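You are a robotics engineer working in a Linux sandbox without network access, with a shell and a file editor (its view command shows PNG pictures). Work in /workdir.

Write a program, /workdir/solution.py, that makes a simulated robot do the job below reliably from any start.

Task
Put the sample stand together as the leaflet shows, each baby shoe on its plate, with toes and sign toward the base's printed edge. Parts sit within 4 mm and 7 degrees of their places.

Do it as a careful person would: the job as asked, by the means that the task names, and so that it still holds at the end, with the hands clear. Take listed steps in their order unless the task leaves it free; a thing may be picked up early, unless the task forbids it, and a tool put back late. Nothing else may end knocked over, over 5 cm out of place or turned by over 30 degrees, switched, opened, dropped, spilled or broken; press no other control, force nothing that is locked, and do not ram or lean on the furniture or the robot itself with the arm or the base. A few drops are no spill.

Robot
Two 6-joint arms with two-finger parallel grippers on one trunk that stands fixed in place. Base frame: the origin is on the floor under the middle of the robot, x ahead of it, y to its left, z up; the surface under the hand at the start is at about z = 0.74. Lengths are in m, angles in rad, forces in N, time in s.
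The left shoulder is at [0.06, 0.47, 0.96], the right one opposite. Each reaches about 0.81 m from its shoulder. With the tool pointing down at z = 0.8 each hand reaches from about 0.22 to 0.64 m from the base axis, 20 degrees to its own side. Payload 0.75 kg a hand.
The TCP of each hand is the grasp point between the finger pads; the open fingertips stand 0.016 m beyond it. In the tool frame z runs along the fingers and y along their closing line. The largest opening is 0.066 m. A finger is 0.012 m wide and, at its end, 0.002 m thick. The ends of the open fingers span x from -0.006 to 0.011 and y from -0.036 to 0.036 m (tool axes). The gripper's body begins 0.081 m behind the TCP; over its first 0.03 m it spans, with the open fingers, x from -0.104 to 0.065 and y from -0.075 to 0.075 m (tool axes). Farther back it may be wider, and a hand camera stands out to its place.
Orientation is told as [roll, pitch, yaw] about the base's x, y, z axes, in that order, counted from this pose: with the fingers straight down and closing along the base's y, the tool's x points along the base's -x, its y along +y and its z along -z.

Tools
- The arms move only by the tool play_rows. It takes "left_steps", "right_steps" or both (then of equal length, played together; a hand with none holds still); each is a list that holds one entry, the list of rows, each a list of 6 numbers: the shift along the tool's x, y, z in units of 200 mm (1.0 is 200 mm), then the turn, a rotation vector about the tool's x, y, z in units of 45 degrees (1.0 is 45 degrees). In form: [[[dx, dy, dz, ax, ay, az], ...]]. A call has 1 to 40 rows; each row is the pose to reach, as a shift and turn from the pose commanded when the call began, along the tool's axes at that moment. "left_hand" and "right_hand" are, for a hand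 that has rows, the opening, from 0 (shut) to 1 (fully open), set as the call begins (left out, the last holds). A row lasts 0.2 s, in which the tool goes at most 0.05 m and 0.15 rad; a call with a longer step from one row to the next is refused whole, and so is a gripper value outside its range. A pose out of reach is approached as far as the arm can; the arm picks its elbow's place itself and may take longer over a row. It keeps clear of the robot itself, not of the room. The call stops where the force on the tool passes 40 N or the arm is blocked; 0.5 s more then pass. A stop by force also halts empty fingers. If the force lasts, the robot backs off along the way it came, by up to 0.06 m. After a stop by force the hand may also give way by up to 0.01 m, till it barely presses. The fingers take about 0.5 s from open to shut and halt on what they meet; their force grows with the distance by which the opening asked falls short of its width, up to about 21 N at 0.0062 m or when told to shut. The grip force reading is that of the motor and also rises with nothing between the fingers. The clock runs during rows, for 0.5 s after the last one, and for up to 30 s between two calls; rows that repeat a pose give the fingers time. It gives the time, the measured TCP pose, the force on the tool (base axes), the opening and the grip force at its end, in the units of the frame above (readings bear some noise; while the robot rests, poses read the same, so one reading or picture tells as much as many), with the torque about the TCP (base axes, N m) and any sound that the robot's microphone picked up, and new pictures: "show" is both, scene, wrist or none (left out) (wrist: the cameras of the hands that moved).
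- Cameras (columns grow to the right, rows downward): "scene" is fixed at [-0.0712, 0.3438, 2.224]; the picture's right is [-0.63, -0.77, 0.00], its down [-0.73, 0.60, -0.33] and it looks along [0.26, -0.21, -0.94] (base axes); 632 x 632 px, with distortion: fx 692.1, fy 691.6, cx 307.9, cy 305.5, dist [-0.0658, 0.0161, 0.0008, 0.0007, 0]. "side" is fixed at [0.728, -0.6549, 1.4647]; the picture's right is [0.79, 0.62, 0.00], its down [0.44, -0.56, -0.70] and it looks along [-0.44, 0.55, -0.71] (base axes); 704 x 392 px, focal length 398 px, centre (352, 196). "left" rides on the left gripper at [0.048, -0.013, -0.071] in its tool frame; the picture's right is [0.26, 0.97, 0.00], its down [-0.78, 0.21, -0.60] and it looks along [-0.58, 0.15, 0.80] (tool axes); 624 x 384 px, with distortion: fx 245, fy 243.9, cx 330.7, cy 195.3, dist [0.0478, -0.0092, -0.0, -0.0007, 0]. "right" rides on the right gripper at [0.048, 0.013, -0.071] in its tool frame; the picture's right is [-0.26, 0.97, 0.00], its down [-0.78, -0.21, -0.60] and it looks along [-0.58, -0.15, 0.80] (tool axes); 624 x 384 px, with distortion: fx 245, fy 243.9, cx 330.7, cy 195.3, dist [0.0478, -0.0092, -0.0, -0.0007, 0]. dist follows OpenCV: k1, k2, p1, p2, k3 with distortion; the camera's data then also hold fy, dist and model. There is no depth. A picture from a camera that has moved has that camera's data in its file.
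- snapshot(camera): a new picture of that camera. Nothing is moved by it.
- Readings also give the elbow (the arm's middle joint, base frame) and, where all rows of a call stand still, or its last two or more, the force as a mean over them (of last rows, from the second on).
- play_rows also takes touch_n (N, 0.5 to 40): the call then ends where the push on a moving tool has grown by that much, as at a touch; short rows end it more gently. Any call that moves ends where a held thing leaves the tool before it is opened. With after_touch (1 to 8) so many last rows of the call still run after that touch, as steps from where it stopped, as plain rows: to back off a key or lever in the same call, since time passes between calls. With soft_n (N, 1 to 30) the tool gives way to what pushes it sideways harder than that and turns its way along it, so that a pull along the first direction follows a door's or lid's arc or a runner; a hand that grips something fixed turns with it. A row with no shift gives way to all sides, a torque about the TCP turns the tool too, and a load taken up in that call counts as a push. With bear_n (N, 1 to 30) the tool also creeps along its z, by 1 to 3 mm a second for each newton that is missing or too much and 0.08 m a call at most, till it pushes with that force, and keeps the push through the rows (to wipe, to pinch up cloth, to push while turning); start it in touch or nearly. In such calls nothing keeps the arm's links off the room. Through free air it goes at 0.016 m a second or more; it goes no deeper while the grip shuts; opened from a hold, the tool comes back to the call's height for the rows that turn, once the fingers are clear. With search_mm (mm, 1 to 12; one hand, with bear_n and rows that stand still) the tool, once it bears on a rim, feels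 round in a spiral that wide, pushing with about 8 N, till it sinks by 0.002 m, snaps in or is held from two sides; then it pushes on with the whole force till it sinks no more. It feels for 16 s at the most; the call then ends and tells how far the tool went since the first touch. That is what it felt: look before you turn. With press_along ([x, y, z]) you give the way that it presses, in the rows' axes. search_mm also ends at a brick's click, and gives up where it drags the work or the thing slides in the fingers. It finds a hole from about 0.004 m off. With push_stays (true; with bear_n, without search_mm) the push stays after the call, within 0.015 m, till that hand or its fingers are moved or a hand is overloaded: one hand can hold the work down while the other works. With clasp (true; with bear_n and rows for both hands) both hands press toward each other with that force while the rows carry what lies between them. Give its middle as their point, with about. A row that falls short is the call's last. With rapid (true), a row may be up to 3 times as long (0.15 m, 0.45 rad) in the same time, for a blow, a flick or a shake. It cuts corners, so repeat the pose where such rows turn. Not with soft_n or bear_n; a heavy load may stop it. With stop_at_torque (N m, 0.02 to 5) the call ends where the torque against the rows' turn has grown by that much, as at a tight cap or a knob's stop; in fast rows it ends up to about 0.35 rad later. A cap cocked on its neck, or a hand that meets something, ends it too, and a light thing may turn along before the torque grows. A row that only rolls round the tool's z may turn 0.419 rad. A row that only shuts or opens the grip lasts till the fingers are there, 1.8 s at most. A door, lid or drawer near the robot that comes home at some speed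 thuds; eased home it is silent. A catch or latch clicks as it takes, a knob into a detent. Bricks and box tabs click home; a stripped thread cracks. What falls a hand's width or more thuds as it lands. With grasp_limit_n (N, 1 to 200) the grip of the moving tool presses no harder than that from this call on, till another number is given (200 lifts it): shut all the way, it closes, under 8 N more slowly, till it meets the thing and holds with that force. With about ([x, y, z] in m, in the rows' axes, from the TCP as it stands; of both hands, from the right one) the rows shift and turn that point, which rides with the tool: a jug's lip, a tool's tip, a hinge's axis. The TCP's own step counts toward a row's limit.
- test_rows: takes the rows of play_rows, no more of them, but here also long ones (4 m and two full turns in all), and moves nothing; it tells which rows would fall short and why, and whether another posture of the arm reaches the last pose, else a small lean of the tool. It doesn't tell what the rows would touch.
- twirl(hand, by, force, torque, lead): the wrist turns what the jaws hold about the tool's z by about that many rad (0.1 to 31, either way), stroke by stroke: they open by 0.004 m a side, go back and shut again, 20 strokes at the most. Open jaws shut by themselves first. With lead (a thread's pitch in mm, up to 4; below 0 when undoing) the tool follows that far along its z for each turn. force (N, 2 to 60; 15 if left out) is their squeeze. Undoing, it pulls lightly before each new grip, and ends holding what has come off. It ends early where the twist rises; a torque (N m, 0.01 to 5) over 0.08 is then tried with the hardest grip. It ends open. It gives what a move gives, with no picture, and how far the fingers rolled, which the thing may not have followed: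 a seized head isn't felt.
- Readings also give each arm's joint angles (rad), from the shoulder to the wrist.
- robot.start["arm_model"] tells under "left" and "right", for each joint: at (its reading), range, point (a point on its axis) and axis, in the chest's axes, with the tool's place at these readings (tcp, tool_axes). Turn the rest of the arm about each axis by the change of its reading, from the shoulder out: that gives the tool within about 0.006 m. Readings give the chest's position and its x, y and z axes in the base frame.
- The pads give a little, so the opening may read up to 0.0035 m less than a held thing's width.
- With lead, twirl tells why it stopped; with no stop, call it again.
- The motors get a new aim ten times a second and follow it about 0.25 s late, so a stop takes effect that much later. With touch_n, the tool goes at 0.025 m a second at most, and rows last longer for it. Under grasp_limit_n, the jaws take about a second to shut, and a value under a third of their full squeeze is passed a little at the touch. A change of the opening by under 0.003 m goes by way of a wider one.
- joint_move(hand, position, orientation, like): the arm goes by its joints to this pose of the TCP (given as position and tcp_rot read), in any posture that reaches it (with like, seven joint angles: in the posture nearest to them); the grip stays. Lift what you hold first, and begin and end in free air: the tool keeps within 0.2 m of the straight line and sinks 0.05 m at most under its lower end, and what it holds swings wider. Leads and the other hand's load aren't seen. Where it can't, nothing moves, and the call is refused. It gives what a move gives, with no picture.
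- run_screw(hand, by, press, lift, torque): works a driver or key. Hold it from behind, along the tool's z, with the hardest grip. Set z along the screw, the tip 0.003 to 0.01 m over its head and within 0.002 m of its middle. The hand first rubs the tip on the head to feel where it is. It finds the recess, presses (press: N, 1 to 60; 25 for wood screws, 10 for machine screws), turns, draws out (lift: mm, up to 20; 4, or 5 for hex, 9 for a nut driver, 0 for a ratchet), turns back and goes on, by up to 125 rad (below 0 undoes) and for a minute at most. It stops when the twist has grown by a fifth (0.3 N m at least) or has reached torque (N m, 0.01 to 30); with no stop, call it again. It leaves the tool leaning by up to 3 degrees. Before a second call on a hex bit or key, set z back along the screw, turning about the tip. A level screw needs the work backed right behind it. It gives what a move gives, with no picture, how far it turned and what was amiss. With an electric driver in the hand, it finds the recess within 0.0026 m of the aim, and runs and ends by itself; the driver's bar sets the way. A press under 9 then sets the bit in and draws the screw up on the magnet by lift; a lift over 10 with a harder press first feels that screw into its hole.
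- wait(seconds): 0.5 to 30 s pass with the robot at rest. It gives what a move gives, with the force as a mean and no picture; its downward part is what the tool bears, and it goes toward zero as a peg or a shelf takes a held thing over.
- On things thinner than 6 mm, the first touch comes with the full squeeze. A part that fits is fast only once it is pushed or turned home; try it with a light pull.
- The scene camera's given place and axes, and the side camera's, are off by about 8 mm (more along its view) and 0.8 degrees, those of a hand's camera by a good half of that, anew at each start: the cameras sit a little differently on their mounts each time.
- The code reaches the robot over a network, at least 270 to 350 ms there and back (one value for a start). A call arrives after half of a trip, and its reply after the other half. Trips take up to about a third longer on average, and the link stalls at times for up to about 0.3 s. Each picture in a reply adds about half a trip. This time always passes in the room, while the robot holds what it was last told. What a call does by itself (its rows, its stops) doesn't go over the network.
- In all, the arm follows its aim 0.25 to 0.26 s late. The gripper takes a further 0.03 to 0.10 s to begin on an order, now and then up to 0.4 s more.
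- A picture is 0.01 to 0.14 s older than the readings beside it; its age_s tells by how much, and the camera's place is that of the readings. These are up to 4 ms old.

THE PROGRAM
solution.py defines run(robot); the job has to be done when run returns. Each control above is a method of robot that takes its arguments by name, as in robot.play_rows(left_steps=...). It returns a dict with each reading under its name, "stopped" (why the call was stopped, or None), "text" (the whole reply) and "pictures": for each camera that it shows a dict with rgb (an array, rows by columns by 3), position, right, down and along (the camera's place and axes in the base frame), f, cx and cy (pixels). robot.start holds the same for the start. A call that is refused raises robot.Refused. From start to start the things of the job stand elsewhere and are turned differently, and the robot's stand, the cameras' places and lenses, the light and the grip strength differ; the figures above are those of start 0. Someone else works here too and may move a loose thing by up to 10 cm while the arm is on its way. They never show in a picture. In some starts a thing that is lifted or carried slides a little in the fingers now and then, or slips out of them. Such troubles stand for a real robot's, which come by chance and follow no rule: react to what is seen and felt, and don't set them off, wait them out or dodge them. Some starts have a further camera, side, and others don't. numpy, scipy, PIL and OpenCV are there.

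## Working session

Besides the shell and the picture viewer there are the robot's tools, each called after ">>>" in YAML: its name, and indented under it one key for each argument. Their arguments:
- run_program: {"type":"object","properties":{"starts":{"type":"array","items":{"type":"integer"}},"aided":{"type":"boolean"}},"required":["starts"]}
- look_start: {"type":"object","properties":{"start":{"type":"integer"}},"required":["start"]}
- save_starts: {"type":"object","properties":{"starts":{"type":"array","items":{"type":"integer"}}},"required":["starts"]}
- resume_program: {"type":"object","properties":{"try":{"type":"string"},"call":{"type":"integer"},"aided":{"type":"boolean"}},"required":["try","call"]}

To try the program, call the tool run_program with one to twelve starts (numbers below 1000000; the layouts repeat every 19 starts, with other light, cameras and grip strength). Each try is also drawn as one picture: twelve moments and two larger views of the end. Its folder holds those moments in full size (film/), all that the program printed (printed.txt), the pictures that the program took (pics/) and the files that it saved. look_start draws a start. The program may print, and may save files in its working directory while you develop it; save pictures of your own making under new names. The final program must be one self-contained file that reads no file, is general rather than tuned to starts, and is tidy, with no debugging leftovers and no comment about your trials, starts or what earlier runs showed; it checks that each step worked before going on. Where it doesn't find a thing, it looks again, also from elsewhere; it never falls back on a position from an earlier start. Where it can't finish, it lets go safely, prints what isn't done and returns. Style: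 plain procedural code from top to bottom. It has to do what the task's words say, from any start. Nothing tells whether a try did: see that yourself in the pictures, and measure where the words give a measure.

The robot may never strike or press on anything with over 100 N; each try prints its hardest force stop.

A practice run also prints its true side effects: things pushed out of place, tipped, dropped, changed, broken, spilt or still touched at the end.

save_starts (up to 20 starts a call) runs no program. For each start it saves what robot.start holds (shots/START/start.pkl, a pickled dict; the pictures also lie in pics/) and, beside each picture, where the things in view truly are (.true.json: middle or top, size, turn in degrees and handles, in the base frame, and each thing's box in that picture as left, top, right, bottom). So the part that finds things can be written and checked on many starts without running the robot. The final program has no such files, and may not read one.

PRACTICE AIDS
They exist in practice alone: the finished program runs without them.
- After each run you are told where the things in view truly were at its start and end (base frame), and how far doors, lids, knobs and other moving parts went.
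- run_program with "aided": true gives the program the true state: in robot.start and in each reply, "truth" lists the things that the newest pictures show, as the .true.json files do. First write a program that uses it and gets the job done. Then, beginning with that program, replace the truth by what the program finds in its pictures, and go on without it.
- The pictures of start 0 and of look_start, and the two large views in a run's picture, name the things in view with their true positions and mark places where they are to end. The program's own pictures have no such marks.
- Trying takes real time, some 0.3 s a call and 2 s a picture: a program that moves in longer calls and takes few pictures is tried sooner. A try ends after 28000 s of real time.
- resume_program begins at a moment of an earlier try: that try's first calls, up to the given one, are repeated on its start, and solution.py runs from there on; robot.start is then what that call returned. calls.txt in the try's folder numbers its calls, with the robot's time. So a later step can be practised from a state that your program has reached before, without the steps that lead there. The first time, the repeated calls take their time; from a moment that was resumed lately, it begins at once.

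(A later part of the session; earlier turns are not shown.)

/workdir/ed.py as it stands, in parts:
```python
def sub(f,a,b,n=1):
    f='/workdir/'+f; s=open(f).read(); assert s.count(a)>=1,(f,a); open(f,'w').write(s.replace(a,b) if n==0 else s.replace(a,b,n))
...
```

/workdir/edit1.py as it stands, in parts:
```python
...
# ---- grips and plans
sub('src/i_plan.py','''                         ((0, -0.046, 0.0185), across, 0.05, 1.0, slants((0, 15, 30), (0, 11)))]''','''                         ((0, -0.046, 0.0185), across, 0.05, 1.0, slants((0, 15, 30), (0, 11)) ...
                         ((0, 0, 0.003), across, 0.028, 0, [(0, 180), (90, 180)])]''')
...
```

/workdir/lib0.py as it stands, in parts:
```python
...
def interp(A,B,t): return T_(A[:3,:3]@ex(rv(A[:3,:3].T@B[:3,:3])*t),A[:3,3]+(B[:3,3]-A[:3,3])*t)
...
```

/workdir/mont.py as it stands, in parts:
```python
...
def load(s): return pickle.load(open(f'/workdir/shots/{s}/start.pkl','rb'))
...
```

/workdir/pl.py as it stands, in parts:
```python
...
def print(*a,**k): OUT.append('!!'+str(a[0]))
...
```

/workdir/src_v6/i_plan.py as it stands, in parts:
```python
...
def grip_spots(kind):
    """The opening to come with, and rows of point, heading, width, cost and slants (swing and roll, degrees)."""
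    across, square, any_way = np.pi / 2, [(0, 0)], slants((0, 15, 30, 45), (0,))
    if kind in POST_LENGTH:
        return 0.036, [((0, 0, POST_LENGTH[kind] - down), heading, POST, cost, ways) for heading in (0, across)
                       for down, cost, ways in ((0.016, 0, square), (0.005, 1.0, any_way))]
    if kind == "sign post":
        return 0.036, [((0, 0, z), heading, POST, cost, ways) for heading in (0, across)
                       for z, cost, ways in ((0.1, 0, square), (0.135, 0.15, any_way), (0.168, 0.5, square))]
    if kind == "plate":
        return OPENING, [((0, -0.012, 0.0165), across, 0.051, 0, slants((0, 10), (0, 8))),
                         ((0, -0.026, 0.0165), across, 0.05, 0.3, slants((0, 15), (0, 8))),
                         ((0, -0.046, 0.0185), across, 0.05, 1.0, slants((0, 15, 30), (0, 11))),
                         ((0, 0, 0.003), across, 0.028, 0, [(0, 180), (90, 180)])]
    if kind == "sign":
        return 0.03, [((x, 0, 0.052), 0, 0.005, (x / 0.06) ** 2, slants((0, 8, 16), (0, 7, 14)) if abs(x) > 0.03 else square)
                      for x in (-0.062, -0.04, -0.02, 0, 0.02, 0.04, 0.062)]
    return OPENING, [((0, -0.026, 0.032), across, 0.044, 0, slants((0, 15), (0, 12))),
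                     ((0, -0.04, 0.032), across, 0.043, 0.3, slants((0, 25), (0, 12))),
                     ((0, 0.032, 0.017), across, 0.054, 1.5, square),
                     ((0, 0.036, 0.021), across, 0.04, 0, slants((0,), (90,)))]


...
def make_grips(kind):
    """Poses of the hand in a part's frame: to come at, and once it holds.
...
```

```bash
cd /workdir; cat src/d_vision.py; cat trace.py; cat dev.py; cat solution_dev.py
```

```text
# ---------------------------------------------------------------- pictures

COARSE, GAMMA = 4, 2.2
PEDESTAL = np.array([[(-0.4, -0.64, TABLE), (0.21, 0.64, 0.86)]])


def add_camera(name, picture, arm):
    axes, _, back = np.linalg.svd(np.c_[picture["right"], picture["down"], picture["along"]])
    place = pose(axes @ back, picture["position"])
    if arm:
        camera = add_node(name, arm, inverse(where(arm)) @ place, spread(0.009, (0.005, 0.005, 0.008)))
    else:
        camera = add_node(name, None, place, spread(0.012, (0.007, 0.007, 0.015)))
    camera.focal = np.array([picture["f"], picture.get("fy", picture["f"])])
    camera.centre = np.array([picture["cx"], picture["cy"]])
    camera.bend = np.array(picture.get("dist", np.zeros(5)), float)
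    camera.size = np.array(picture["rgb"].shape[1::-1])
    camera.white = np.percentile(picture["rgb"].reshape(-1, 3), 80, axis=0)
    grid = np.stack(np.meshgrid(*[np.arange(0, n, COARSE) + (COARSE - 1) / 2 for n in camera.size]), -1)
    flat = cv2.undistortPoints(((grid - camera.centre) / camera.focal).reshape(-1, 1, 2), np.eye(3), camera.bend)
    camera.rays, camera.grid = unit(np.c_[flat[:, 0], np.ones(len(flat))]), grid.shape[:2]
    WORLD.cameras[name] = camera
    return camera


def project(camera, points):
    depth = np.maximum(points[..., 2], 1e-4)
    x, y = points[..., 0] / depth, points[..., 1] / depth
    k1, k2, p1, p2, k3 = camera.bend
    r2 = np.minimum(x * x + y * y, 3.0)
    gain = 1 + r2 * (k1 + r2 * (k2 + r2 * k3))
    bent = [x * gain + 2 * p1 * x * y + p2 * (r2 + 2 * x * x), y * gain + p1 * (r2 + 2 * y * y) + 2 * p2 * x * y]
    return np.clip(np.stack(bent, -1), -9, 9) * camera.focal + camera.centre


def in_frame(camera, points, border=3):
    pixels = project(camera, points)
    return (points[..., 2] > 0.02) & (pixels > border).all(-1) & (pixels < camera.size - 1 - border).all(-1)


def sample(image, pixels):
    pixels = pixels.astype(np.float32)
    return cv2.remap(image, pixels[..., 0], pixels[..., 1], cv2.INTER_LINEAR, borderMode=cv2.BORDER_REPLICATE)


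def enter_solid(planes, eye, rays, grow=0.0):
    """How far along each ray a convex solid begins; infinite where it is missed."""
    closing = rays @ planes[:, :3].T
    reach = (grow - planes[:, :3] @ eye - planes[:, 3]) / np.where(np.abs(closing) < 1e-12, 1e-12, closing)
    enter, leave = np.where(closing < 0, reach, -9).max(-1), np.where(closing >= 0, reach, 9).min(-1)
    return np.where((enter < leave) & (leave > 0), enter, np.inf)


def enter_boxes(boxes, eye, rays, grow=0.0):
    ends = (boxes + [[-grow], [grow]] - eye)[:, :, None] / np.where(np.abs(rays) < 1e-12, 1e-12, rays)
    enter, leave = ends.min(1).max(-1), ends.max(1).min(-1)
    return np.where((enter < leave) & (leave > 0), enter, np.inf).min(0)


def enter_things(blockers, eye, rays):
    """How far along each ray the first of these shapes begins; they are given with their frames."""
    depth = np.full(len(rays), np.inf)
    for shape, frame in blockers:
        start, ways = apply(inverse(frame), eye[None])[0], rays @ frame[:3, :3]
        near = np.flatnonzero(enter_boxes(shape.boxes, start, ways, 0.002) < 9)
        for planes in shape.planes if len(near) else ():
            depth[near] = np.minimum(depth[near], enter_solid(planes, start, ways[near], 0.0008 + shape.slack))
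    return depth


def enter_fingers(camera_in_hand, width, rays, grow):
    frames = [shift(y=-width / 2) @ np.diag([1, side, 1, 1]) @ camera_in_hand for side in (1, -1)]
    return np.min([enter_solid(planes, frame[:3, 3], rays @ frame[:3, :3].T, grow)
                   for frame in frames for planes in FINGER.planes], 0)


def enter_balls(centres, radii, eye, rays):
    along = rays @ (centres - eye).T
    inside = radii**2 - np.sum((centres - eye) ** 2, 1) + along**2
    return np.where((along > 0) & (inside > 0), along - np.sqrt(np.abs(inside)), np.inf).min(-1)


def arm_balls(side, q):
    """Centres and radii of balls that cover an arm behind its fingers."""
    frames = links(side, q)
    shoulder, elbow, wrist, tcp = [frames[j][..., :3, 3] for j in (1, 2, 3, 6)]
    centres = [shoulder + (elbow - shoulder) * t for t in np.linspace(0, 1, 6)]
    centres += [elbow + (wrist - elbow) * t for t in np.linspace(0.15, 1, 7)]
    centres += [tcp + frames[6][..., :3, :3] @ p for p in np.array(
        [(0, 0, -0.15), (0, 0.04, -0.105), (0, -0.04, -0.105), (-0.07, 0, -0.115), (0.045, 0, -0.09)])]
    return np.stack(centres, -2), np.array([0.065] * 6 + [0.05] * 7 + [0.045, 0.04, 0.04, 0.045, 0.03])


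def make_view(camera, picture):
    """A picture with what is needed to use it later: where the robot shows in it, and how far away."""
    eye = where(camera)
    rays = camera.rays @ eye[:3, :3].T
    depth = np.full(len(rays), 9.0) if camera.parent else np.minimum(enter_boxes(PEDESTAL, eye[:3, 3], rays, 0.005), 9)
    for arm in WORLD.arms.values():
        own = camera.parent is arm
        depth = np.minimum(depth, enter_fingers(relative(camera, arm), arm.width, camera.rays, 0.0007 if own else 0.004))
        if not own:
            depth = np.minimum(depth, enter_balls(*arm_balls(arm.side, true_joints(arm)), eye[:3, 3], rays))
    depth = depth.reshape(camera.grid).astype(np.float32)
    hidden = cv2.dilate((depth < 9).astype(np.float32), np.ones((2, 2)), anchor=(0, 0))
    return Bag(camera=camera, rgb=picture["rgb"], q=camera.parent.q if camera.parent else None, eye=eye,
               hidden=cv2.resize(hidden, None, fx=COARSE, fy=COARSE), depth=cv2.erode(depth, np.ones((5, 5))))


def covered(view, pixels, distance):
    """From 0 to 1: whether the robot hides what lies at these pixels, so far from the camera."""
    return sample(view.hidden, pixels) * (sample(view.depth, (pixels - (COARSE - 1) / 2) / COARSE) < distance)


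def view_pose(view):
    arm = view.camera.parent
    if arm is None or np.all(view.q == arm.q):
        return where(view.camera)
    return forward(arm.side, view.q + arm.error[:6]) @ view.camera.local


def smooth(view):
    """The picture in linear light, where a blurred edge is steepest at its true place."""
    if getattr(WORLD, "smoothed", (None,))[0] is not view:
        WORLD.smoothed = view, cv2.GaussianBlur(view.rgb.astype(np.float32) ** GAMMA, (0, 0), 0.7)
    return WORLD.smoothed[1]


def likeness(rgb, camera, colour):
    """From 0 to 1: how well these pixels fit a colour, given by name or by its index for each."""
    ranges = RANGES[HUES.index(colour) if isinstance(colour, str) else colour]
    level = np.log((rgb + 8) / (camera.white.astype(np.float32) + 8))
    out = 1
    for k, value in enumerate((level[..., 0] - level[..., 1], level[..., 2] - level[..., 1], level[..., 1])):
        out = out * np.clip(1 - np.maximum(ranges[..., k, 0] - value, value - ranges[..., k, 1]) / COLOUR_FADE[k], 0, 1)
    return out


# ---------------------------------------------------------------- fitting outlines

FINE = 0.5
# A glossy face that is seen at less than this angle mirrors the room, and so doesn't show.
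MIRRORS = {"black": 0.11, "wood": 0.07}


def pixel_lines(camera, placed, points, directions, outward):
    """Edge points in a picture: pixel, outward normal, and how a twist moves them along it."""
    pixels = project(camera, apply(placed, points))
    slope = np.stack([project(camera, apply(placed, points + axis * 1e-5)) - pixels for axis in (X, Y, Z)], -1) / 1e-5
    along = (slope @ directions[..., None])[..., 0]
    normals = unit(np.c_[along[:, 1], -along[:, 0]])
    normals *= np.where(np.sum((slope @ outward[..., None])[..., 0] * normals, 1) < 0, -1, 1)[:, None]
    pull = (normals[:, None] @ slope)[:, 0]
    return Bag(points=points, pixels=pixels, normals=normals, pull=np.c_[np.cross(points, pull), pull],
               scale=np.linalg.norm(pull, axis=1), distance=np.linalg.norm(apply(placed, points), axis=1))


def first_hit(shape, eye, rays):
    """How far along each ray a shape begins, and its colour there; -1 where it is missed."""
    if shape.mesh is None:
        depth = np.min([enter_solid(planes, eye, rays) for planes in shape.planes], 0)
        return depth, np.where(depth < 9, HUES.index(shape.colour), -1)
    corners = shape.mesh[0] - eye
    walls = np.cross(np.roll(corners, -1, 1), corners)
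    volume = np.sum(walls[:, 0] * corners[:, 2], 1)
    a, b, c = [rays.astype(np.float32) @ walls[volume > 0, k].T.astype(np.float32) for k in range(3)]
    depth = np.where((a > 0) & (b > 0) & (c > 0), volume[volume > 0] / (np.abs(a + b + c) + 1e-15), np.inf)
    return depth.min(1), np.where(depth.min(1) < 9, shape.mesh[1][volume > 0][depth.argmin(1)], -1)


def outline(view, shape, placed, blockers):
    """The edges of a shape that should show, at a pose in the camera; None if hardly any do."""
    edges, eye = shape.edges, inverse(placed)[:3, 3]
    facing = np.array([np.sum(edges[:, k:k + 3] * unit(eye - edges[:, :3]), 1) for k in (6, 9)])
    left, right = facing > MIRRORS.get(shape.colour, 0)
    index = np.flatnonzero((left != right) | (left & (edges[:, 12] > 0)))
    index = index[in_frame(view.camera, apply(placed, edges[index, :3]))]
    if len(index) < 6:
        return None
    points, directions, sides, left, right = edges[index, :3], edges[index, 3:6], shape.sides[index], left[index], right[index]
    by_left, rays = left & ~(right & (sides[:, 1] < sides[:, 0])), points - eye
    outward = unit(np.cross(rays, directions)) * np.where(by_left, 1, -1)[:, None]
    hues, beyond = np.where(by_left[:, None], sides, sides[:, ::-1]).T
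    depth, behind = first_hit(shape, eye, rays + outward * 0.0004 * (left != right)[:, None])
    outer = (hues != np.where(left == right, beyond, behind)) | ((left != right) & (facing[:, index].min(0) > 0))
    keep = (depth > 0.995) & (outer | (edges[index, 12] > 0)) & (np.abs(np.sum(unit(rays) * directions, 1)) < 0.96)
    keep &= covered(view, project(view.camera, apply(placed, points))[None], np.linalg.norm(rays, axis=1))[0] < 0.01
    keep[keep] = enter_things(blockers, 0 * Z, apply(placed, points[keep])) > 1
    if keep.sum() < 6:
        return None
    lines = pixel_lines(view.camera, placed, points[keep], directions[keep], outward[keep])
    lines.outer, lines.hues, lines.polar, lines.slack = outer[keep], hues[keep], -(shape.colour == "white"), shape.slack
    gaps = np.linalg.norm(lines.pixels[:, None] - lines.pixels, axis=2)
    # A post is told by its ends, which are only a small part of its outline.
    ends = (shape.high[2] > 3 * shape.high[0] + 0.02) & (np.abs(directions[keep, 2]) < 0.5) & (shape.mesh is None)
    lines.weight = np.where(ends, 2.5, 1) / np.exp(-(gaps / 3) ** 2).sum(1)
    return lines


def edge_profiles(view, lines, reach):
    """Along each line's normal: the strength of the edge, and how much it looks like the thing's."""
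    steps = np.arange(-reach - 4, reach + 4.01, FINE)
    pixels = lines.pixels[:, None] + lines.normals[:, None] * steps[:, None]
    beside = lines.normals[:, None, ::-1] * (1.2, -1.2)
    light = sum(sample(smooth(view), pixels + k * beside) for k in (-1, 0, 1)) / 3
    rgb = light ** (1 / GAMMA)
    change = (rgb[:, 10:-6] - rgb[:, 6:-10]) / (rgb[:, 8:-8].mean(2, keepdims=True) * 0.5 + 0.25 * view.camera.white.mean())
    slope = np.linalg.norm(light[:, 10:-6] - light[:, 6:-10], axis=2)
    if lines.polar:
        strength = np.maximum(lines.polar * change.mean(2), 0)
    else:
        strength = np.sqrt((change**2).mean(2) + 3 * change.var(2))
    hidden = cv2.dilate(covered(view, pixels, lines.distance[:, None]), np.ones((1, 5)))[:, 8:-8] > 0.3
    hidden |= ((pixels < 1) | (pixels > view.camera.size - 2)).any(2)[:, 8:-8]
    strength[hidden] = 0
    like = likeness(rgb, view.camera, lines.hues[:, None])
    contrast = np.clip(like[:, 3:-13] - 0.7 * like[:, 13:-3], 0, 1)
    peak = strength / (cv2.dilate(strength, np.ones((1, 7))) + 1e-6)
    worth = np.where(lines.outer[:, None], 0.3 + 0.7 * contrast, 0.3)
    return (strength, slope), np.where(hidden, 0.12, worth * peak**2 * strength**2 / (strength**2 + 0.06**2))


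def search_twist(lines, score, mean, cov):
    """The twist, near mean, that lays the most lines on edges: random trials that close in."""
    middle, rows = score.shape[1] // 2, np.arange(len(score))
    prior, root, centre = np.linalg.inv(cov), np.linalg.cholesky(cov) * 1.3, mean
    for _ in range(9):
        trials = centre + RANDOM.standard_normal((500, 6)) @ root.T
        trials[0] = centre
        moved = trials @ lines.pull.T
        blur = max(0.6, 0.3 * np.sqrt(moved.var(0).mean())) / FINE
        soft = cv2.GaussianBlur(cv2.dilate(score, np.ones((1, 2 * int(blur * 0.7) + 1))), (int(blur * 2.5) * 2 + 1, 1), blur * 0.7)
        index = np.clip(np.rint(moved / FINE).astype(int) + middle, 0, score.shape[1] - 1)
        total = soft[rows, index] @ lines.weight - 0.15 * np.sum((trials - mean) @ prior * (trials - mean), 1)
        best = trials[np.argsort(-total)[:30]]
        centre = best[:10].mean(0)
        root = np.linalg.cholesky(np.cov(best.T) + 0.1 * root @ root.T)
    return centre


def nearest_edges(edges, score, expected, gate):
    """For each line: the offset of the best edge near the expected one, and its score."""
    strength, slope = edges
    steps = (np.arange(score.shape[1]) - score.shape[1] // 2) * FINE
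    peaks = (strength >= cv2.dilate(strength, np.ones((1, 5)))) & (strength > 0.025)
    peaks[:, :2] = peaks[:, -2:] = False
    worth = np.where(peaks, score, 0) * np.exp(-0.5 * ((steps - expected[:, None]) / gate[:, None]) ** 2)
    rows, best = np.arange(len(score))[:, None], worth.argmax(1)[:, None]
    around = np.clip(best + np.arange(-4, 5), 0, len(steps) - 1)
    mass = np.maximum(slope[rows, around] - 0.6 * slope[rows, around[:, 2:7]].max(1, keepdims=True), 1e-9)
    mass *= np.array([0.3, 1, 1, 1, 1, 1, 1, 1, 0.3])
    offset = np.sum(mass * steps[around], 1) / mass.sum(1)
    return offset, worth[rows, best][:, 0] * (strength[rows, around[:, 2:7]].min(1) > 0)


def fit_lines(view, lines_at, cov):
    """Fit edges to a picture. lines_at(twist) gives them; cov is the doubt about that twist."""
    twist, prior = np.zeros(6), np.linalg.inv(cov)
    for stage in range(4):
        lines = lines_at(twist)
        if lines is None:
            return None
        wide = np.sqrt(np.sum(lines.pull @ cov * lines.pull, 1)).mean()
        reach = int(np.clip(3 * wide / (1, 5, 20, 40)[stage], 4, 60))
        edges, score = edge_profiles(view, lines, reach)
        step = np.zeros(6)
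        if stage == 0 and wide > 0.7:
            twist = search_twist(lines, score, twist, cov)
            continue
        noise = np.hypot(0.3, lines.slack * lines.scale)
        # A last unknown takes up edges that all look a little too far out or in.
        pull = np.c_[lines.pull, noise * lines.outer]
        for gate in (3.0, 2.5, 2.0) if stage == 1 else (2.0, 2.0):
            offset, worth = nearest_edges(edges, score, lines.pull @ step[:6], gate * noise + 0.3)
            miss = (offset - pull[:, :len(step)] @ step) / noise
            weight = lines.weight * np.minimum(worth * 2.5, 1) / (1 + (miss / 2) ** 2) / noise**2 * 0.4
            total = pull.T @ (pull * weight[:, None]) + np.diag(np.r_[np.zeros(6), 1.5])
            total[:6, :6] += prior
            step = np.linalg.solve(total, pull.T @ (weight * offset) - np.r_[prior @ twist, 0])
        twist = to_twist(from_twist(twist) @ from_twist(step))
    full = np.where(lines.outer, 1, 0.3) * lines.weight
    # The support counts edges of the right colour; the firmness counts edges of any colour.
    firmness = np.average(np.minimum(worth * np.where(lines.outer, 2.5, 4), 1), weights=np.where(lines.outer, 1, 0.6) * lines.weight)
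    return Bag(twist=twist, cov=np.linalg.inv(total)[:6, :6], size=full.sum(), lines=lines, worth=worth,
               support=worth @ lines.weight / full.sum(), firmness=firmness, surprise=twist @ prior @ twist)


def blockers_of(*left_out):
    return [(t.shape, where(t)) for t in WORLD.things.values() if t.known and t not in left_out]


def take_in(h, cov, fit):
    """Kalman update from a fit that began with the doubt cov."""
    gain = np.linalg.solve(cov, h @ WORLD.cov).T
    correct(gain @ fit.twist)
    WORLD.cov = WORLD.cov - gain @ (cov - fit.cov) @ gain.T
    WORLD.cov = (WORLD.cov + WORLD.cov.T) / 2


def track(view, thing):
    """Measure a thing in a view. True if it is there, False if not, None if the view can't tell."""
    camera = view.camera
    h, placed = sensitivity(thing, camera), relative(thing, camera)
    cov = h @ WORLD.cov @ h.T + np.diag(spread(0.002, thing.shape.slack) ** 2)
    blockers = [(shape, inverse(where(camera)) @ frame) for shape, frame in blockers_of(thing)]
    fit = thing.fit = fit_lines(view, lambda twist: outline(view, thing.shape, placed @ from_twist(twist), blockers), cov)
    if fit is None or fit.size < 8:
        return None
    if fit.support < NEEDED_SUPPORT[thing.shape.colour] or fit.surprise > 45:
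        return False if fit.size > 16 else None
    take_in(h, cov, fit)
    return True


NEEDED_SUPPORT = dict(white=0.25, paper=0.15, wood=0.4, plate=0.3, black=0.35, slate=0.3, sign=0.3, yellow=0.33, pink=0.33, blue=0.33)


def finger_lines(camera, width, twist):
    points, directions, outward = [], [], []
    for (a, b, out), count in zip(FINGER_EDGES, (14, 16, 4)):
        for side in ((1, 1, 1), (1, -1, 1)):
            points += list((np.linspace(a, b, count) + width / 2 * Y) * side)
            directions += [unit(np.subtract(b, a)) * side] * count
            outward += [out * side] * count
    placed = inverse(camera.local) @ from_twist(twist)
    keep = in_frame(camera, apply(placed, np.array(points)))
    lines = pixel_lines(camera, placed, *[np.array(a)[keep] for a in (points, directions, outward)])
    lines.outer, lines.hues, lines.weight = keep[keep], np.full(keep.sum(), HUES.index("dark")), np.ones(keep.sum())
    lines.polar, lines.slack = 1, 0.00005
    return lines


def track_fingers(arm, picture):
    """Measure the empty fingers: that tells how the camera sits on the hand."""
    camera = arm.camera
    view = Bag(camera=camera, rgb=picture["rgb"], hidden=np.zeros((2, 2), np.float32), depth=np.zeros((2, 2), np.float32))
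    h = sensitivity(arm, camera)
    cov = h @ WORLD.cov @ h.T + np.diag(spread(0.002, 0.0002) ** 2)
    fit = fit_lines(view, lambda twist: finger_lines(camera, arm.width, twist), cov)
    if fit.support > 0.35:
        take_in(h, cov, fit)
    return fit.support > 0.35


def guess_white(views):
    """Till the base is found, take the brightest parts of each camera's pictures as its white."""
    for camera in {view.camera for view in views}:
        pixels = np.vstack([view.rgb[::3, ::3].reshape(-1, 3) for view in views if view.camera is camera]).astype(float)
        camera.white = np.median(pixels[pixels.sum(1) >= np.percentile(pixels.sum(1), 90)], 0)


def balance_white(view, base):
    """Take the base's top as the camera's white."""
    grid = np.array([(x, y, BASE_TOP) for x in np.linspace(-0.135, 0.135, 14) for y in np.linspace(-0.05, 0.09, 8)])
    points = apply(inverse(view_pose(view)) @ where(base), grid)
    pixels = project(view.camera, points[in_frame(view.camera, points)])[None]
    if pixels.shape[1] > 40:
        rgb = sample(view.rgb, pixels)[0][sample(view.hidden, pixels)[0] < 0.01]
        if len(rgb) > 40:
            view.camera.whites = getattr(view.camera, "whites", []) + [np.median(rgb, 0)]
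            view.camera.white = np.median(view.camera.whites, 0)


import sys,traceback,functools
_run=run; LOG=open('trace.txt','w')
def say(*a): print(*a,file=LOG,flush=True)
_print=print
def print(*a,**k):
    _print(*a,**k)
    if 'file' not in k: say('!!',*a)
def last_truth():
    T={}
    for n,k,r in WORLD.log[-3:] or []:
        for name in {t['name'] for t in r.get('truth',[])}: T[name]=[t for t in r['truth'] if t['name']==name]
    return [t for v in T.values() for t in v]
def err(t):
    e=truth_of(t,last_truth()) if t.known else None
    if not e: return '-'
    b=WORLD.things['base']; eb=truth_of(b,[x for n,k,r in WORLD.log[::-1] for x in r.get('truth',[]) if x['name']=='stand base'][:1]) if b.known and t is not b else None
    d=e[0]-(eb[0] if eb else 0)
    return '('+','.join(f'{v:.0f}' for v in d)+f')y{e[1]:.0f}t{e[2]["tilt"]}'
def brief(v):
    if isinstance(v,Bag): return getattr(v,'name',None) or ('grip '+gdesc(v) if hasattr(v,'held') else getattr(v,'what','.'))
    if isinstance(v,np.ndarray) and v.shape==(4,4): return str(v[:3,3]*1e3)
    return '' if isinstance(v,(dict,list,np.ndarray)) else str(v)
def gdesc(g):
    H=g.held; p=apply(H,PINCH[None])[0]; return f"({p[0]*1e3:.0f},{p[1]*1e3:.0f},{p[2]*1e3:.0f})p{np.degrees(np.arctan2(-H[2,0],-H[2,2])):.0f}s{g.slant:.1f}"
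def traced(n):
    f=globals()[n]
    def g(*a,**k):
        if n!='watch': say(f'#{len(WORLD.log)}',n,*[brief(v) for v in a])
        for v in a[::-1]:
            if isinstance(v,Bag) and hasattr(v,'kind') and n!='find_again': WORLD.focus=v
        if n in('find_again','recover'): dump(n)
        r=f(*a,**k)
        if n=='set_in': say('   seated',SEAT[0])
        if n=='watch' and not a[0].watched: say('!! unwatched')
        if n=='check_stand': say('   final',*[f'{x[:4]} {offset_from_seat(WORLD.things[x])*U}' for x in (*SHOE_PLATES,'sign')])
        if n=='find_again': say('   found',r,f'{a[0].support:.2f}',err(a[0]))
        return r
    globals()[n]=g
for n in('pick','put','pass_over','set_in','find_again','recover','watch','check_stand','clear_hands'): traced(n)
SEAT=[0]; _is=is_seated
def is_seated(p):
    SEAT[0]=offset_from_seat(p)*U; return _is(p)
def dump(tag):
    flat=lambda n:{k:(('@',v.name) if isinstance(v,Bag) and hasattr(v,'at') else vars(v) if k=='grip' else v) for k,v in vars(n).items() if k not in('shape','fit','rays')}
    pickle.dump(dict(nodes=[flat(n) for n in WORLD.nodes],cov=WORLD.cov,unknown=WORLD.unknown,spots=getattr(WORLD,'table_spots',None)),open(f'st/{len(WORLD.log):03d}{tag}.pkl','wb'))
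os.makedirs('st',exist_ok=True)
FITS={}; _track=track
def track(view,thing):
    r=_track(view,thing)
    if r is not None: FITS[view.camera.name,thing.name]=(r,thing.fit)
    else: FITS.pop((view.camera.name,thing.name),None)
    return r
def after_look(views,tag):
    t=getattr(WORLD,'focus',None)
    if t is None: return
    o=f'  #{len(WORLD.log)} {tag} w{views[-1].camera.parent.width*1e3:.1f}'
    fs=lambda x:','.join((lambda r:'-' if not r else f'{"T" if r[0] else "F"}{r[1].support*100:.0f}/{r[1].surprise:.0f}')(FITS.get((v.camera.name,x.name))) for v in views)
    for x in [t]+([seat_of(t.name)[0]] if t.name in sum(ALL,[]) and (holder_of(t) or t.parent) else []): o+=f" | {x.name[:6]} {fs(x)} {err(x)}"
    o+=''.join(f' [{x.name} {fs(x)}]' for x in WORLD.things.values() if x.seen is False and x is not t)
    say(o)
    for v,s in zip(views[::-1],('','w')):
        cv2.imwrite(f'o{len(WORLD.log):03d}{s}.jpg',overlay(v,[f[1] for (c,n),f in FITS.items() if c==v.camera.name])[::-1,::-1,::-1])
ALL=[list(s) for s in STEPS]
_rem,_rec,_conf=remember,recall,confirm
def remember(): return (*_rem(),dict(FITS))
def recall(m): _rec(m); FITS.clear(); FITS.update(m[2])
def confirm(arm,thing,reply=None):
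    was=thing.local
    try: _conf(arm,thing,reply)
    finally:
        m=to_twist(inverse(was)@thing.local)*U; after_look(WORLD.last_views,'conf'+(f' MOVED{m}' if np.abs(m).max()>5 else ''))
_look,_hold,_glide,_find=look,check_hold,glide,find_everything
def look(arm,reply=None,skip=None):
    FITS.clear(); dump('look'); v=_look(arm,reply,skip); WORLD.last_views=v
    if skip is None: after_look(v,'look')
    return v
def check_hold(arm,part,reply=None):
    was=part.local; _hold(arm,part,reply); m=to_twist(inverse(was)@part.local)*U
    after_look(WORLD.last_views,'hold'+(f' MOVED{m}' if np.abs(m).max()>1.5 else ''))
def glide(arm,goals,*a,**k):
    r=_glide(arm,goals,*a,**k); t=getattr(WORLD,'focus',None)
    if k.get('free') is False and t and holder_of(t): say(f'    #{len(WORLD.log)} at',offset_from_seat(t)*U,'miss',(goals[-1][:3,3]-where(arm)[:3,3])*1e3)
    return r
def find_everything():
    try: _find()
    finally:
        o=''
        for th in WORLD.things.values():
            e=truth_of(th,WORLD.truth.values()) if th.known else None
            o+=f"{th.name} "+(f"{getattr(th,'support',0):.2f} " if th.known else 'MISSING ')+(f"{np.linalg.norm(e[0]):.0f}/{e[1]:.0f}; " if e else '; ')
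        say(f'#{len(WORLD.log)} FOUND',o)
def run(robot):
    t0=time.time(); robot=tap(robot)
    try: _run(robot)
    except Exception: say('!!',traceback.format_exc()); _print(traceback.format_exc()[-400:])
    finally:
        say('real',round(time.time()-t0),'cpu',round(time.process_time()),'MB',resource.getrusage(resource.RUSAGE_SELF).ru_maxrss//1024); pickle.dump((robot.start,WORLD.log),open('log.pkl','wb'))
DROPS={} and {19:[('short post','lift'),('pink shoe','hover')],20:[('long post','hover')],21:[('sign post','lift')],22:[('middle plate','hover')],
 23:[('medium post','lift'),('yellow shoe','lift')],25:[('blue shoe','hover')],27:[('high plate','hover'),('short post','hover')],28:[('sign','lift'),('sign post','hover')]}
DROPS=DROPS.get(int(os.getcwd().split('start')[-1]) if 'start' in os.getcwd() else -1,[])
def force_drop(arm,part,stage):
    if (part.name,stage) in DROPS and holder_of(part) is arm:
        DROPS.remove((part.name,stage)); say('!! FORCED DROP',part.name,stage)
        set_fingers(arm,arm.width+.008); set_fingers(arm,0); check_hold(arm,part)
_pick,_watch=pick,watch
def pick(arm,part,grip): _pick(arm,part,grip); force_drop(arm,part,'lift')
def watch(arm,part,*a): force_drop(arm,part,'hover'); _watch(arm,part,*a)
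import pickle,glob,time,sys,os,resource
np.set_printoptions(precision=1,suppress=True,linewidth=170)
NM={'stand base':'base','shoe plate':'plate','purple sign':'sign','sign block':'block','post rack':'rack','yellow baby shoe':'yellow shoe','pink baby shoe':'pink shoe','light blue baby shoe':'blue shoe'}
U=np.array([57.3,57.3,57.3,1e3,1e3,1e3])
def tpose(t):
    n=NM.get(t['name'],t['name']); s=SHAPES[n]; c=(s.low+s.high)/2
    P=pose(position=t['centre'])@turn(Z,np.radians(t['yaw']))@pose(position=-c)
    if P[2,3]<.747: P[2,3]=.746 if n=='sign' else .745 if P[2,3]>.743 else .74
    return n,P
def overlay(view,fits,sc=2):
    im=cv2.resize((255*(view.rgb/255.)**.7).astype(np.uint8),None,fx=sc,fy=sc,interpolation=cv2.INTER_CUBIC)
    for f in fits:
        if f is None: continue
        for u,w in zip(f.lines.pixels,f.worth):
            cv2.circle(im,tuple(int(x) for x in np.round(((u+.5)*sc-.5)*16)),14,(0,255,0) if w>.4 else (0,80,255) if w>.12 else (255,0,0),-1,cv2.LINE_AA,4)
    return im
def truth_of(th,T):
    c=middle(th); tt=[t for t in T if th.kind==NM.get(t['name'],t['name']) and 'size' in t]
    if not tt: return None
    t=min(tt,key=lambda t:np.linalg.norm(t['centre']-c)); R=where(th); yaw=np.degrees(np.arctan2(R[1,0],R[0,0]))
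    m=90 if th.kind in POST_LENGTH else 180 if th.kind in('sign post','rack','block') else 360
    return (c-t['centre'])*1e3,(yaw-t['yaw']+m/2)%m-m/2,t
def tap(robot):
    """log all replies"""
    WORLD.log=[]; WORLD.truth={}
    def keep(r):
        for t in r.get('truth',[]):
            if 'size' in t: WORLD.truth[t['name'],tuple(t['centre'])]=t
    keep(robot.start)
    R=Bag(start=robot.start,Refused=robot.Refused)
    def wrap(n):
        def f(**k):
            r=getattr(robot,n)(**k); keep(r)
            WORLD.log.append((n,k,{**r,'pictures':{c:{**p,'rgb':None} for c,p in r.get('pictures',{}).items()}}))
            for c,p in r.get('pictures',{}).items(): cv2.imwrite(f'st/{len(WORLD.log):03d}{c}.png',p['rgb'][...,::-1])
            return r
        return f
    for n in('play_rows','snapshot','joint_move','wait'): setattr(R,n,wrap(n))
    return R
def aid_init():
    k=0
    for t in WORLD.truth.values():
        n,P=tpose(t); key=n
        if n=='plate': k+=1; key=f'plate {k}'
        th=add_thing(key,n); relocate(th,None,P,spread((.002,.002,.02),(.003,.003,.0003))); th.known=True
    WORLD.unknown=[]
SHOT=[0]
def shot(view,tag):
    SHOT[0]+=1; cv2.imwrite(f'o{SHOT[0]:02d}_{tag}.png',overlay(view,[t.fit for t in WORLD.things.values() if getattr(t,'seen',None) is not None])[::-1,::-1,::-1])
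import glob,os
os.environ['OMP_NUM_THREADS']=os.environ['OPENBLAS_NUM_THREADS']='1'
for f in sorted(glob.glob('/workdir/src/[a-z]_*.py')): exec(compile(open(f).read(),f,'exec'))
cv2.setNumThreads(1)
exec(open('/workdir/dev.py').read())
exec(open('/workdir/trace.py').read())
```

```bash
cd /workdir; python3 - <<'E'
import glob,json,numpy as np
for s in range(19):
    f=glob.glob(f'shots/{s}/**/*scene*.true.json',recursive=True)
    if not f: print(s,'none'); continue
    T=json.load(open(f[0])); T=T if isinstance(T,list) else T.get('things',T)
    b=[t for t in T if t['name']=='stand base']
    print(s,[(t['centre'][:2],t['yaw']) for t in b])
E
cat pl1.txt pl2.txt | cut -c1-260 | grep DEFEAT; nproc; cat fp.py
```

```text
0 [([0.457, 0.142], -100.0)]
1 [([0.339, 0.203], -93.0)]
2 [([0.359, 0.325], -107.0)]
3 [([0.481, 0.245], -86.0)]
4 [([0.513, 0.208], 173.0)]
5 [([0.337, 0.136], -93.0)]
6 [([0.439, 0.109], -2.0)]
7 [([0.53, 0.14], 97.0)]
8 [([0.49, 0.189], -13.0)]
9 [([0.462, 0.238], -94.0)]
10 [([0.35, 0.14], -108.0)]
11 [([0.491, 0.26], -96.0)]
12 [([0.485, 0.173], -6.0)]
13 [([0.499, 0.201], 10.0)]
14 [([0.459, 0.088], -6.0)]
15 [([0.341, 0.257], -83.0)]
16 [([0.328, 0.088], -93.0)]
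17 [([0.426, 0.191], -98.0)]
18 [([0.521, 0.274], -170.0)]
4 (0.54,0.21,174) DEFEAT [low plate (0.51,0.42,-149) r0.45 pick 392/0 free 404/0 seat 0/0 free 0/0] [middle plate (0.38,0.75,144) r0.42 pick 208/0 free 208/0 seat 0/0 free 0/0] [high plate (0.40,0.60,-23) r0.37 pick 360/0 free 360/0 seat 0/0 free 0/0] 11s
8 (0.46,0.16,177) DEFEAT [short post (0.78,0.22,176) r0.76 pick 0/0 free 1/0 seat 416/0 free 968/0] 2s
13 (0.54,0.12,10) DEFEAT [middle plate (0.33,0.43,-82) r0.28 pick 121/0 free 121/0 seat 0/0 free 48/0] [high plate (0.45,0.33,-67) r0.41 pick 361/0 free 363/0 seat 0/0 free 48/0] 9s
26 (0.49,0.06,91) DEFEAT [middle plate (0.28,0.05,-174) r0.48 pick 105/63 free 109/71 seat 0/0 free 51/22] [high plate (0.32,0.37,75) r0.28 pick 175/0 free 176/0 seat 0/0 free 51/22] 11s
27 (0.53,0.20,-15) DEFEAT [short post (0.84,0.31,139) r0.79 pick 0/0 free 0/0 seat 840/0 free 1536/0] 1s
28 (0.45,0.27,173) DEFEAT [high plate (0.73,0.55,-171) r0.68 pick 0/0 free 0/0 seat 79/0 free 80/0] 4s
30 (0.50,0.28,6) DEFEAT [high plate (0.72,0.35,-16) r0.67 pick 0/0 free 4/0 seat 54/0 free 56/0] 5s
38 (0.49,0.15,161) DEFEAT [low plate (0.32,0.61,-44) r0.29 pick 136/0 free 136/0 seat 0/0 free 0/0] [middle plate (0.31,0.49,100) r0.25 pick 167/0 free 174/0 seat 0/0 free 0/0] [high plate (0.35,0.36,112) r0.32 pick 287/0 free 331/0 seat 0/0 free 0/0] 10s
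42 (0.54,0.18,166) DEFEAT [low plate (0.54,0.38,-128) r0.49 pick 300/0 free 300/0 seat 0/0 free 0/0] [middle plate (0.43,0.70,-66) r0.44 pick 205/0 free 205/0 seat 0/0 free 0/0] [high plate (0.39,0.55,118) r0.34 pick 228/0 free 229/0 seat 0/0 free 0/0] put:lon
46 (0.48,0.22,166) DEFEAT [sign (0.63,-0.07,-70) r0.78 pick 0/0 free 76/0 seat 890/0 free 890/0] put:yellow put:pink s 20s
2
"""reach map for picks: max distance from the left shoulder by yaw against the radial direction"""
exec(open('ld.py').read())
open_run(25,47); WORLD.things={}; arm=WORLD.arms['left']
for kind in sys.argv[1:]:
    g=make_grips(kind); out=[]
    for yaw in range(-90,91,15):
        rs=np.arange(.55,.86,.005); P=shift(.06+rs,.47,TABLE+STANDS_AT.get(kind,0))@turn(Z,np.radians(yaw))
        c=grip_costs(arm,P,g,obstacles(),LIFT,-.001,coming=True); ok=np.isfinite(c).any(1)
        out.append(f'{yaw}:{rs[ok].max()*1e3:.0f}' if ok.any() else f'{yaw}:-')
    print(kind,len(g.cost),*out)
```

```bash
cd /workdir; cat ed.py; cat ld.py; python3 - <<'E'
exec(open('ed.py').read())
sub('i_plan','''                         ((0, 0, 0.003), across, 0.028, 0, [(0, 180), (90, 180)])]''','''                         ((0, 0.034, 0.0165), across, 0.0615, 1.5, square),
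                         ((0, 0, 0.003), across, 0.028, 0, [(0, 180), (90, 180)])]''')
E
python3 - <<'E'
exec(open('/workdir/ld.py').read())
for y in (.03,.034,.038,.042,.046):
    def grip_spots(kind): return OPENING,[((0,y,.0165),np.pi/2,2*np.interp(y,*np.array(SOLE).T),0,[(0,0)])]
    try:
        g=make_grips('plate'); print(y,2*np.interp(y,*np.array(SOLE).T),[(round(np.degrees(np.arctan2(-H[1,2],-H[2,2]))),int(np.sign(H[0,1]))) for H in g.held])
    except Exception as e: print(y,'none')
def grip_spots(kind): return OPENING,[((0,-.012,.0165),np.pi/2,.051,0,[(0,0)])]
g=make_grips('plate'); print([(round(np.degrees(np.arctan2(-H[1,2],-H[2,2]))),int(np.sign(H[0,1]))) for H in g.held])
E
```

```text
def sub(f,a,b,n=1):
    f='/workdir/'+f; s=open(f).read(); assert s.count(a)>=1,(f,a); open(f,'w').write(s.replace(a,b) if n==0 else s.replace(a,b,n))
def block(f,a,b,new):
    f='/workdir/'+f; s=open(f).read(); i=s.index(a); j=s.index(b,i+1) if b else len(s); open(f,'w').write(s[:i]+new+s[j:])
import glob,os
os.environ['OMP_NUM_THREADS']=os.environ['OPENBLAS_NUM_THREADS']='1'
for f in sorted(glob.glob('/workdir/src/[a-z]_*.py')): exec(compile(open(f).read(),f,'exec'))
exec(open('/workdir/dev.py').read())
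from mont import sheet
def open_run(r,s):
    global RUN,START,LOGS
    RUN=f'/workdir/runs/{r:03d}_start{s}'; START,LOGS=pickle.load(open(RUN+'/log.pkl','rb'))
    WORLD.cov,WORLD.nodes,WORLD.arms,WORLD.cameras,WORLD.things,WORLD.unknown=np.zeros((0,0)),[],{},{},{},[]
    for side in SIDES:
        arm=WORLD.arms[side]=add_arm(side,solve(side,read_pose(START,side)))
        arm.camera,arm.lag=add_camera(side,START['pictures'][side],arm),JOINT_LAG.copy(); arm.width,arm.near,arm.watched=START[side+'_grip_width'],False,False
def reply(k):
    r=dict(LOGS[k-1][2]); r['pictures']={c:{**p,'rgb':np.ascontiguousarray(cv2.imread(f'{RUN}/st/{k:03d}{c}.png')[...,::-1])} for c,p in r['pictures'].items()}; return r
def load_state(k,tag='look'):
    d=pickle.load(open(f'{RUN}/st/{k:03d}{tag}.pkl','rb')); rays={n:c.rays for n,c in WORLD.cameras.items()}
    nodes=[Bag(**n) for n in d['nodes']]; by={n.name:n for n in nodes}
    for n in nodes:
        for a,v in list(vars(n).items()):
            if isinstance(v,tuple) and len(v)==2 and v[0]=='@': setattr(n,a,by[v[1]])
        if hasattr(n,'grip'): n.grip=Bag(**n.grip)
        if hasattr(n,'kind'): n.shape=SHAPES[n.kind]; n.fit=None; n.failures=getattr(n,'failures',[]); n.lost=getattr(n,'lost',False)
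        if n.name in rays: n.rays=rays[n.name]
    WORLD.nodes,WORLD.cov,WORLD.unknown,WORLD.table_spots=nodes,d['cov'],d['unknown'],d['spots']
    WORLD.arms={n.side:n for n in nodes if n.side}; WORLD.things={n.name:n for n in nodes if hasattr(n,'kind')}; WORLD.cameras={n.name:n for n in nodes if n.name in rays}
def truth_at(k):
    T={}
    for n,a,r in LOGS[:k]:
        for name in {t['name'] for t in r.get('truth',[])}: T[name]=[t for t in r['truth'] if t['name']==name]
    return [t for v in T.values() for t in v]
0.03 0.0624 [(70, -1), (60, -1), (50, -1), (40, -1), (30, -1), (20, -1), (10, -1), (0, -1), (-10, -1), (-20, -1), (-30, -1), (-40, -1), (-130, -1), (-150, -1), (-170, -1), (170, -1), (150, -1), (130, -1), (110, -1), (90, -1), (-40, 1), (-30, 1), (-20, 1), (-10, 1), (0, 1), (10, 1), (20, 1), (30, 1), (40, 1), (50, 1), (60, 1), (70, 1), (90, 1), (110, 1), (130, 1), (150, 1), (170, 1), (-170, 1), (-150, 1)]
0.034 0.06135384615384615 [(70, -1), (60, -1), (50, -1), (40, -1), (30, -1), (20, -1), (10, -1), (0, -1), (-10, -1), (-20, -1), (-30, -1), (-40, -1), (-130, -1), (-150, -1), (-170, -1), (170, -1), (150, -1), (130, -1), (110, -1), (90, -1), (-30, 1), (-20, 1), (-10, 1), (0, 1), (10, 1), (20, 1), (30, 1), (40, 1), (50, 1), (60, 1), (70, 1), (90, 1), (110, 1), (130, 1), (150, 1), (170, 1), (-170, 1), (-150, 1)]
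0.038 0.060307692307692305 [(70, -1), (60, -1), (50, -1), (40, -1), (30, -1), (20, -1), (10, -1), (0, -1), (-10, -1), (-20, -1), (-30, -1), (-40, -1), (-150, -1), (-170, -1), (170, -1), (150, -1), (130, -1), (110, -1), (90, -1), (-30, 1), (-20, 1), (-10, 1), (0, 1), (10, 1), (20, 1), (30, 1), (40, 1), (50, 1), (60, 1), (70, 1), (90, 1), (110, 1), (130, 1), (150, 1), (170, 1), (-170, 1), (-150, 1)]
0.042 0.059261538461538456 [(70, -1), (60, -1), (50, -1), (40, -1), (30, -1), (20, -1), (10, -1), (0, -1), (-10, -1), (-20, -1), (-30, -1), (-40, -1), (-150, -1), (-170, -1), (170, -1), (150, -1), (130, -1), (110, -1), (90, -1), (-30, 1), (-20, 1), (-10, 1), (0, 1), (10, 1), (20, 1), (30, 1), (40, 1), (50, 1), (60, 1), (70, 1), (90, 1), (110, 1), (130, 1), (150, 1), (170, 1), (-170, 1), (-150, 1)]
0.046 0.05715 [(70, -1), (60, -1), (50, -1), (40, -1), (30, -1), (20, -1), (10, -1), (0, -1), (-10, -1), (-20, -1), (-30, -1), (-40, -1), (-150, -1), (-170, -1), (170, -1), (150, -1), (130, -1), (110, -1), (90, -1), (-30, 1), (-20, 1), (-10, 1), (0, 1), (10, 1), (20, 1), (30, 1), (40, 1), (50, 1), (60, 1), (70, 1), (90, 1), (110, 1), (130, 1), (150, 1), (170, 1), (-170, 1), (-150, 1)]
[(70, -1), (60, -1), (50, -1), (40, -1), (30, -1), (20, -1), (10, -1), (0, -1), (-10, -1), (-20, -1), (-30, -1), (-40, -1), (-50, -1), (-60, -1), (-70, -1), (-90, -1), (-110, -1), (-130, -1), (-150, -1), (-170, -1), (170, -1), (150, -1), (90, -1), (-70, 1), (-60, 1), (-50, 1), (-40, 1), (-30, 1), (-20, 1), (-10, 1), (0, 1), (10, 1), (20, 1), (30, 1), (40, 1), (90, 1), (110, 1), (130, 1), (150, 1), (170, 1), (-170, 1), (-150, 1), (-130, 1), (-110, 1), (-90, 1)]Traceback (most recent call last):
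  File "<stdin>", line 2, in <module>
  File "<string>", line 2, in sub
FileNotFoundError: [Errno 2] No such file or directory: '/workdir/i_plan'
```

```bash
cd /workdir; python3 - <<'E'
exec(open('ed.py').read())
sub('src/i_plan.py','''                         ((0, 0, 0.003), across, 0.028, 0, [(0, 180), (90, 180)])]''','''                         ((0, 0.038, 0.0165), across, 0.061, 2.5, square),
                         ((0, 0, 0.003), across, 0.028, 0, [(0, 180), (90, 180)])]''')
E
(python3 pl.py = 4 13 26 > a1.txt &  python3 pl.py = 38 42 > a2.txt; wait); cat a1.txt a2.txt | cut -c1-400
```

```text
4 (0.54,0.21,174) DEFEAT [low plate (0.51,0.42,-149) r0.45 pick 408/0 free 421/0 seat 0/0 free 0/0] [middle plate (0.38,0.75,144) r0.42 pick 217/0 free 217/0 seat 0/0 free 0/0] [high plate (0.40,0.60,-23) r0.37 pick 378/0 free 378/0 seat 0/0 free 0/0] 11s
13 (0.54,0.12,10) ok seat:middle=5 put:high p put:pink s put:yellow put:blue s pass:sign 32s
26 (0.49,0.06,91) ok put:middle put:high p put:pink s put:blue s 33s
38 (0.49,0.15,161) DEFEAT [low plate (0.32,0.61,-44) r0.29 pick 144/0 free 144/0 seat 0/0 free 0/0] [middle plate (0.31,0.49,100) r0.25 pick 170/0 free 177/0 seat 0/0 free 0/0] [high plate (0.35,0.36,112) r0.32 pick 297/0 free 341/0 seat 0/0 free 0/0] 9s
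42 (0.54,0.18,166) DEFEAT [low plate (0.54,0.38,-128) r0.49 pick 313/0 free 313/0 seat 0/0 free 0/0] [middle plate (0.43,0.70,-66) r0.44 pick 211/0 free 211/0 seat 0/0 free 0/0] [high plate (0.39,0.55,118) r0.34 pick 235/0 free 236/0 seat 0/0 free 0/0] put:long p 17s
```

```bash
cd /workdir; for d in runs/0*_start*; do f=$d/printed.txt; [ -f $f ] && grep -q . $f && { m=$(grep -h "no longer\|isn't seen where\|missed" $f | sed 's/the //; s/ is no longer in the.*/ OUT/; s/ isn.t seen where it was/ MOVED/; s/.* has missed the \(.*\)/\1 MISS/' | tr '\n' ';'); fd=$(grep -c FORCED $d/trace.txt 2>/dev/null); [ -n "$m" ] && echo "$(basename $d) f$fd $m" | cut -c1-170; }; done; ls runs | wc -l; cat sm.py
```

```text
017_start16 f0 high plate: high plate MOVED;sign: sign MOVED;
018_start3 f0 sign: sign post MOVED;sign: sign post MOVED;sign: sign post MOVED;sign: sign post MOVED;sign: sign post MOVED;sign: sign post MOVED;sign: sign post MOVED;si
019_start11 f0 pink shoe: middle plate MOVED;
019_start12 f0 blue shoe: high plate MOVED;pink shoe: middle plate MOVED;pink shoe: middle plate MOVED;pink shoe: middle plate MOVED;
019_start13 f0 sign post: sign post MOVED;blue shoe: blue shoe MOVED;blue shoe: blue shoe MOVED;
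019_start2 f0 blue shoe: high plate MOVED;blue shoe: high plate MOVED;blue shoe: high plate MOVED;blue shoe: high plate MOVED;yellow shoe MISS;
019_start3 f0 yellow shoe: yellow shoe MOVED;
019_start6 f0 yellow shoe: low plate MOVED;pink shoe: middle plate MOVED;pink shoe: middle plate MOVED;pink shoe: middle plate MOVED;pink shoe: middle plate MOVED;
019_start8 f0 pink shoe: middle plate MOVED;pink shoe: middle plate MOVED;yellow shoe: low plate MOVED;yellow shoe: low plate MOVED;yellow shoe: low plate MOVED;
020_start1 f0 short post: base MOVED;
020_start10 f0 medium post: medium post MOVED;long post: long post MOVED;middle plate: middle plate MOVED;middle plate: middle plate MOVED;middle plate: middle plate MOVE
020_start5 f0 blue shoe: blue shoe MOVED;
020_start7 f0 low plate: low plate MOVED;
020_start9 f0 sign post MISS;high plate: high plate MOVED;
021_start14 f0 blue shoe: blue shoe MOVED;
021_start18 f0 pink shoe: pink shoe MOVED;
022_start19 f2 short post: short post OUT;pink shoe: pink shoe OUT;
022_start20 f1 long post: long post OUT;
022_start22 f1 middle plate: middle plate OUT;
022_start23 f2 medium post: medium post OUT;yellow shoe: yellow shoe OUT;
022_start25 f1 blue shoe: blue shoe OUT;
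022_start27 f1 short post: short post OUT;short post: short post MOVED;
022_start28 f1 sign post: sign post OUT;
023_start19 f2 short post OUT;pink shoe OUT;
023_start20 f1 long post OUT;
023_start21 f1 sign post MOVED;middle plate MOVED;
023_start22 f1 middle plate OUT;
023_start25 f1 blue shoe OUT;
023_start27 f2 short post OUT;middle plate MOVED;high plate OUT;
023_start28 f2 sign post OUT;sign OUT;
024_start38 f yellow shoe MOVED;
025_start42 f0 middle plate MOVED;
025_start45 f0 pink shoe MOVED;
025_start48 f0 high plate MOVED;
025_start49 f0 middle plate MOVED;
85
"""summary of runs: python3 sm.py RUN [starts]"""
import pickle,sys,glob,re,numpy as np
np.set_printoptions(precision=0,suppress=True,linewidth=170)
NOM={'short post':[(-100,-25,32.5)],'medium post':[(0,-25,47.5)],'long post':[(100,-25,62.5)],'sign post':[(0,82,96)],'shoe plate':[(-100,-25,58.5),(0,-25,88.5),(100,-25,118.5)],
 'yellow baby shoe':[(-100,-20.5,98.5)],'pink baby shoe':[(0,-20.5,128.5)],'light blue baby shoe':[(100,-20.5,158.5)],'purple sign':[(0,82,210)]}
for run in sorted(glob.glob(f'/workdir/runs/{int(sys.argv[1]):03d}_*'),key=lambda r:int(r.split('start')[-1])):
    s=run.split('start')[-1]
    if sys.argv[2:] and s not in sys.argv[2:]: continue
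    L=open(run+'/trace.txt').read().split('\n'); print('=====',s,L[-2]); last=''
    for l in L:
        m=re.match(r' *#(\d+)',l); last=m.group(1) if m else last
        if 'FOUND' in l:
            bad=[p for p in l.split('FOUND')[1].split(';') if 'MISSING' in p or (re.search(r'(\d+)/(-?\d+)',p) and 'leaflet' not in p and (int(re.search(r'(\d+)/(-?\d+)',p)[1])>14 or abs(int(re.search(r'(\d+)/(-?\d+)',p)[2]))>6))]
            print(l.split('FOUND')[0],'found',';'.join(bad))
        elif l.startswith('!!') or '   found' in l or l.startswith('  File') or 'Error' in l: print(last,l[:150])
        elif re.search(r'^#\d+ (put|pass_over)',l): print(l[:70])
        elif 'MOVED' in l and max(abs(float(x)) for x in re.search(r'MOVED\[(.*?)\]',l)[1].split())>4.5: print(re.sub(r'\s+',' ',l)[:130])
    att={}
    cur=None
    for l in L:
        m=re.match(r'#\d+ set_in \w+ hand (.*) \d',l)
        if m: cur=m[1]
        if ' at [' in l and cur and 'shoe' not in cur:
            v=[float(x) for x in re.search(r'at \[(.*?)\]',l)[1].split()]; att.setdefault(cur,[]).append(np.hypot(v[0],v[1])>4)
    print('  rounds',{k:int(sum(v)) for k,v in att.items() if sum(v)>=5})
    try: start,log=pickle.load(open(run+'/log.pkl','rb'))
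    except Exception: continue
    T={}
    for n,a,r in log:
        for name in {t['name'] for t in r.get('truth',[])}: T[name]=[t for t in r['truth'] if t['name']==name]
    if 'stand base' not in T: continue
    B=T['stand base'][0]; y=np.radians(B['yaw']); R=np.array([[np.cos(y),np.sin(y),0],[-np.sin(y),np.cos(y),0],[0,0,1]]); o=''
    for name in NOM:
        for t in T.get(name,[]):
            p=R@(np.array(t['centre'])-B['centre'])*1e3+(0,0,12); d=min((p-n for n in NOM[name]),key=np.linalg.norm)
            m=90 if 'post' in name else 360; dy=(t['yaw']-B['yaw']+(0 if 'sign' in name else 180)+m/2)%m-m/2
            if np.linalg.norm(d)>2.2 or abs(dy)>3 or t['tilt']>1 or 'baby' in name or 'purple' in name: o+=f" {name[:6]} ({d[0]:.0f},{d[1]:.0f},{d[2]:.0f})y{dy:.0f}t{t['tilt']};"
    print('  end:',o)
```

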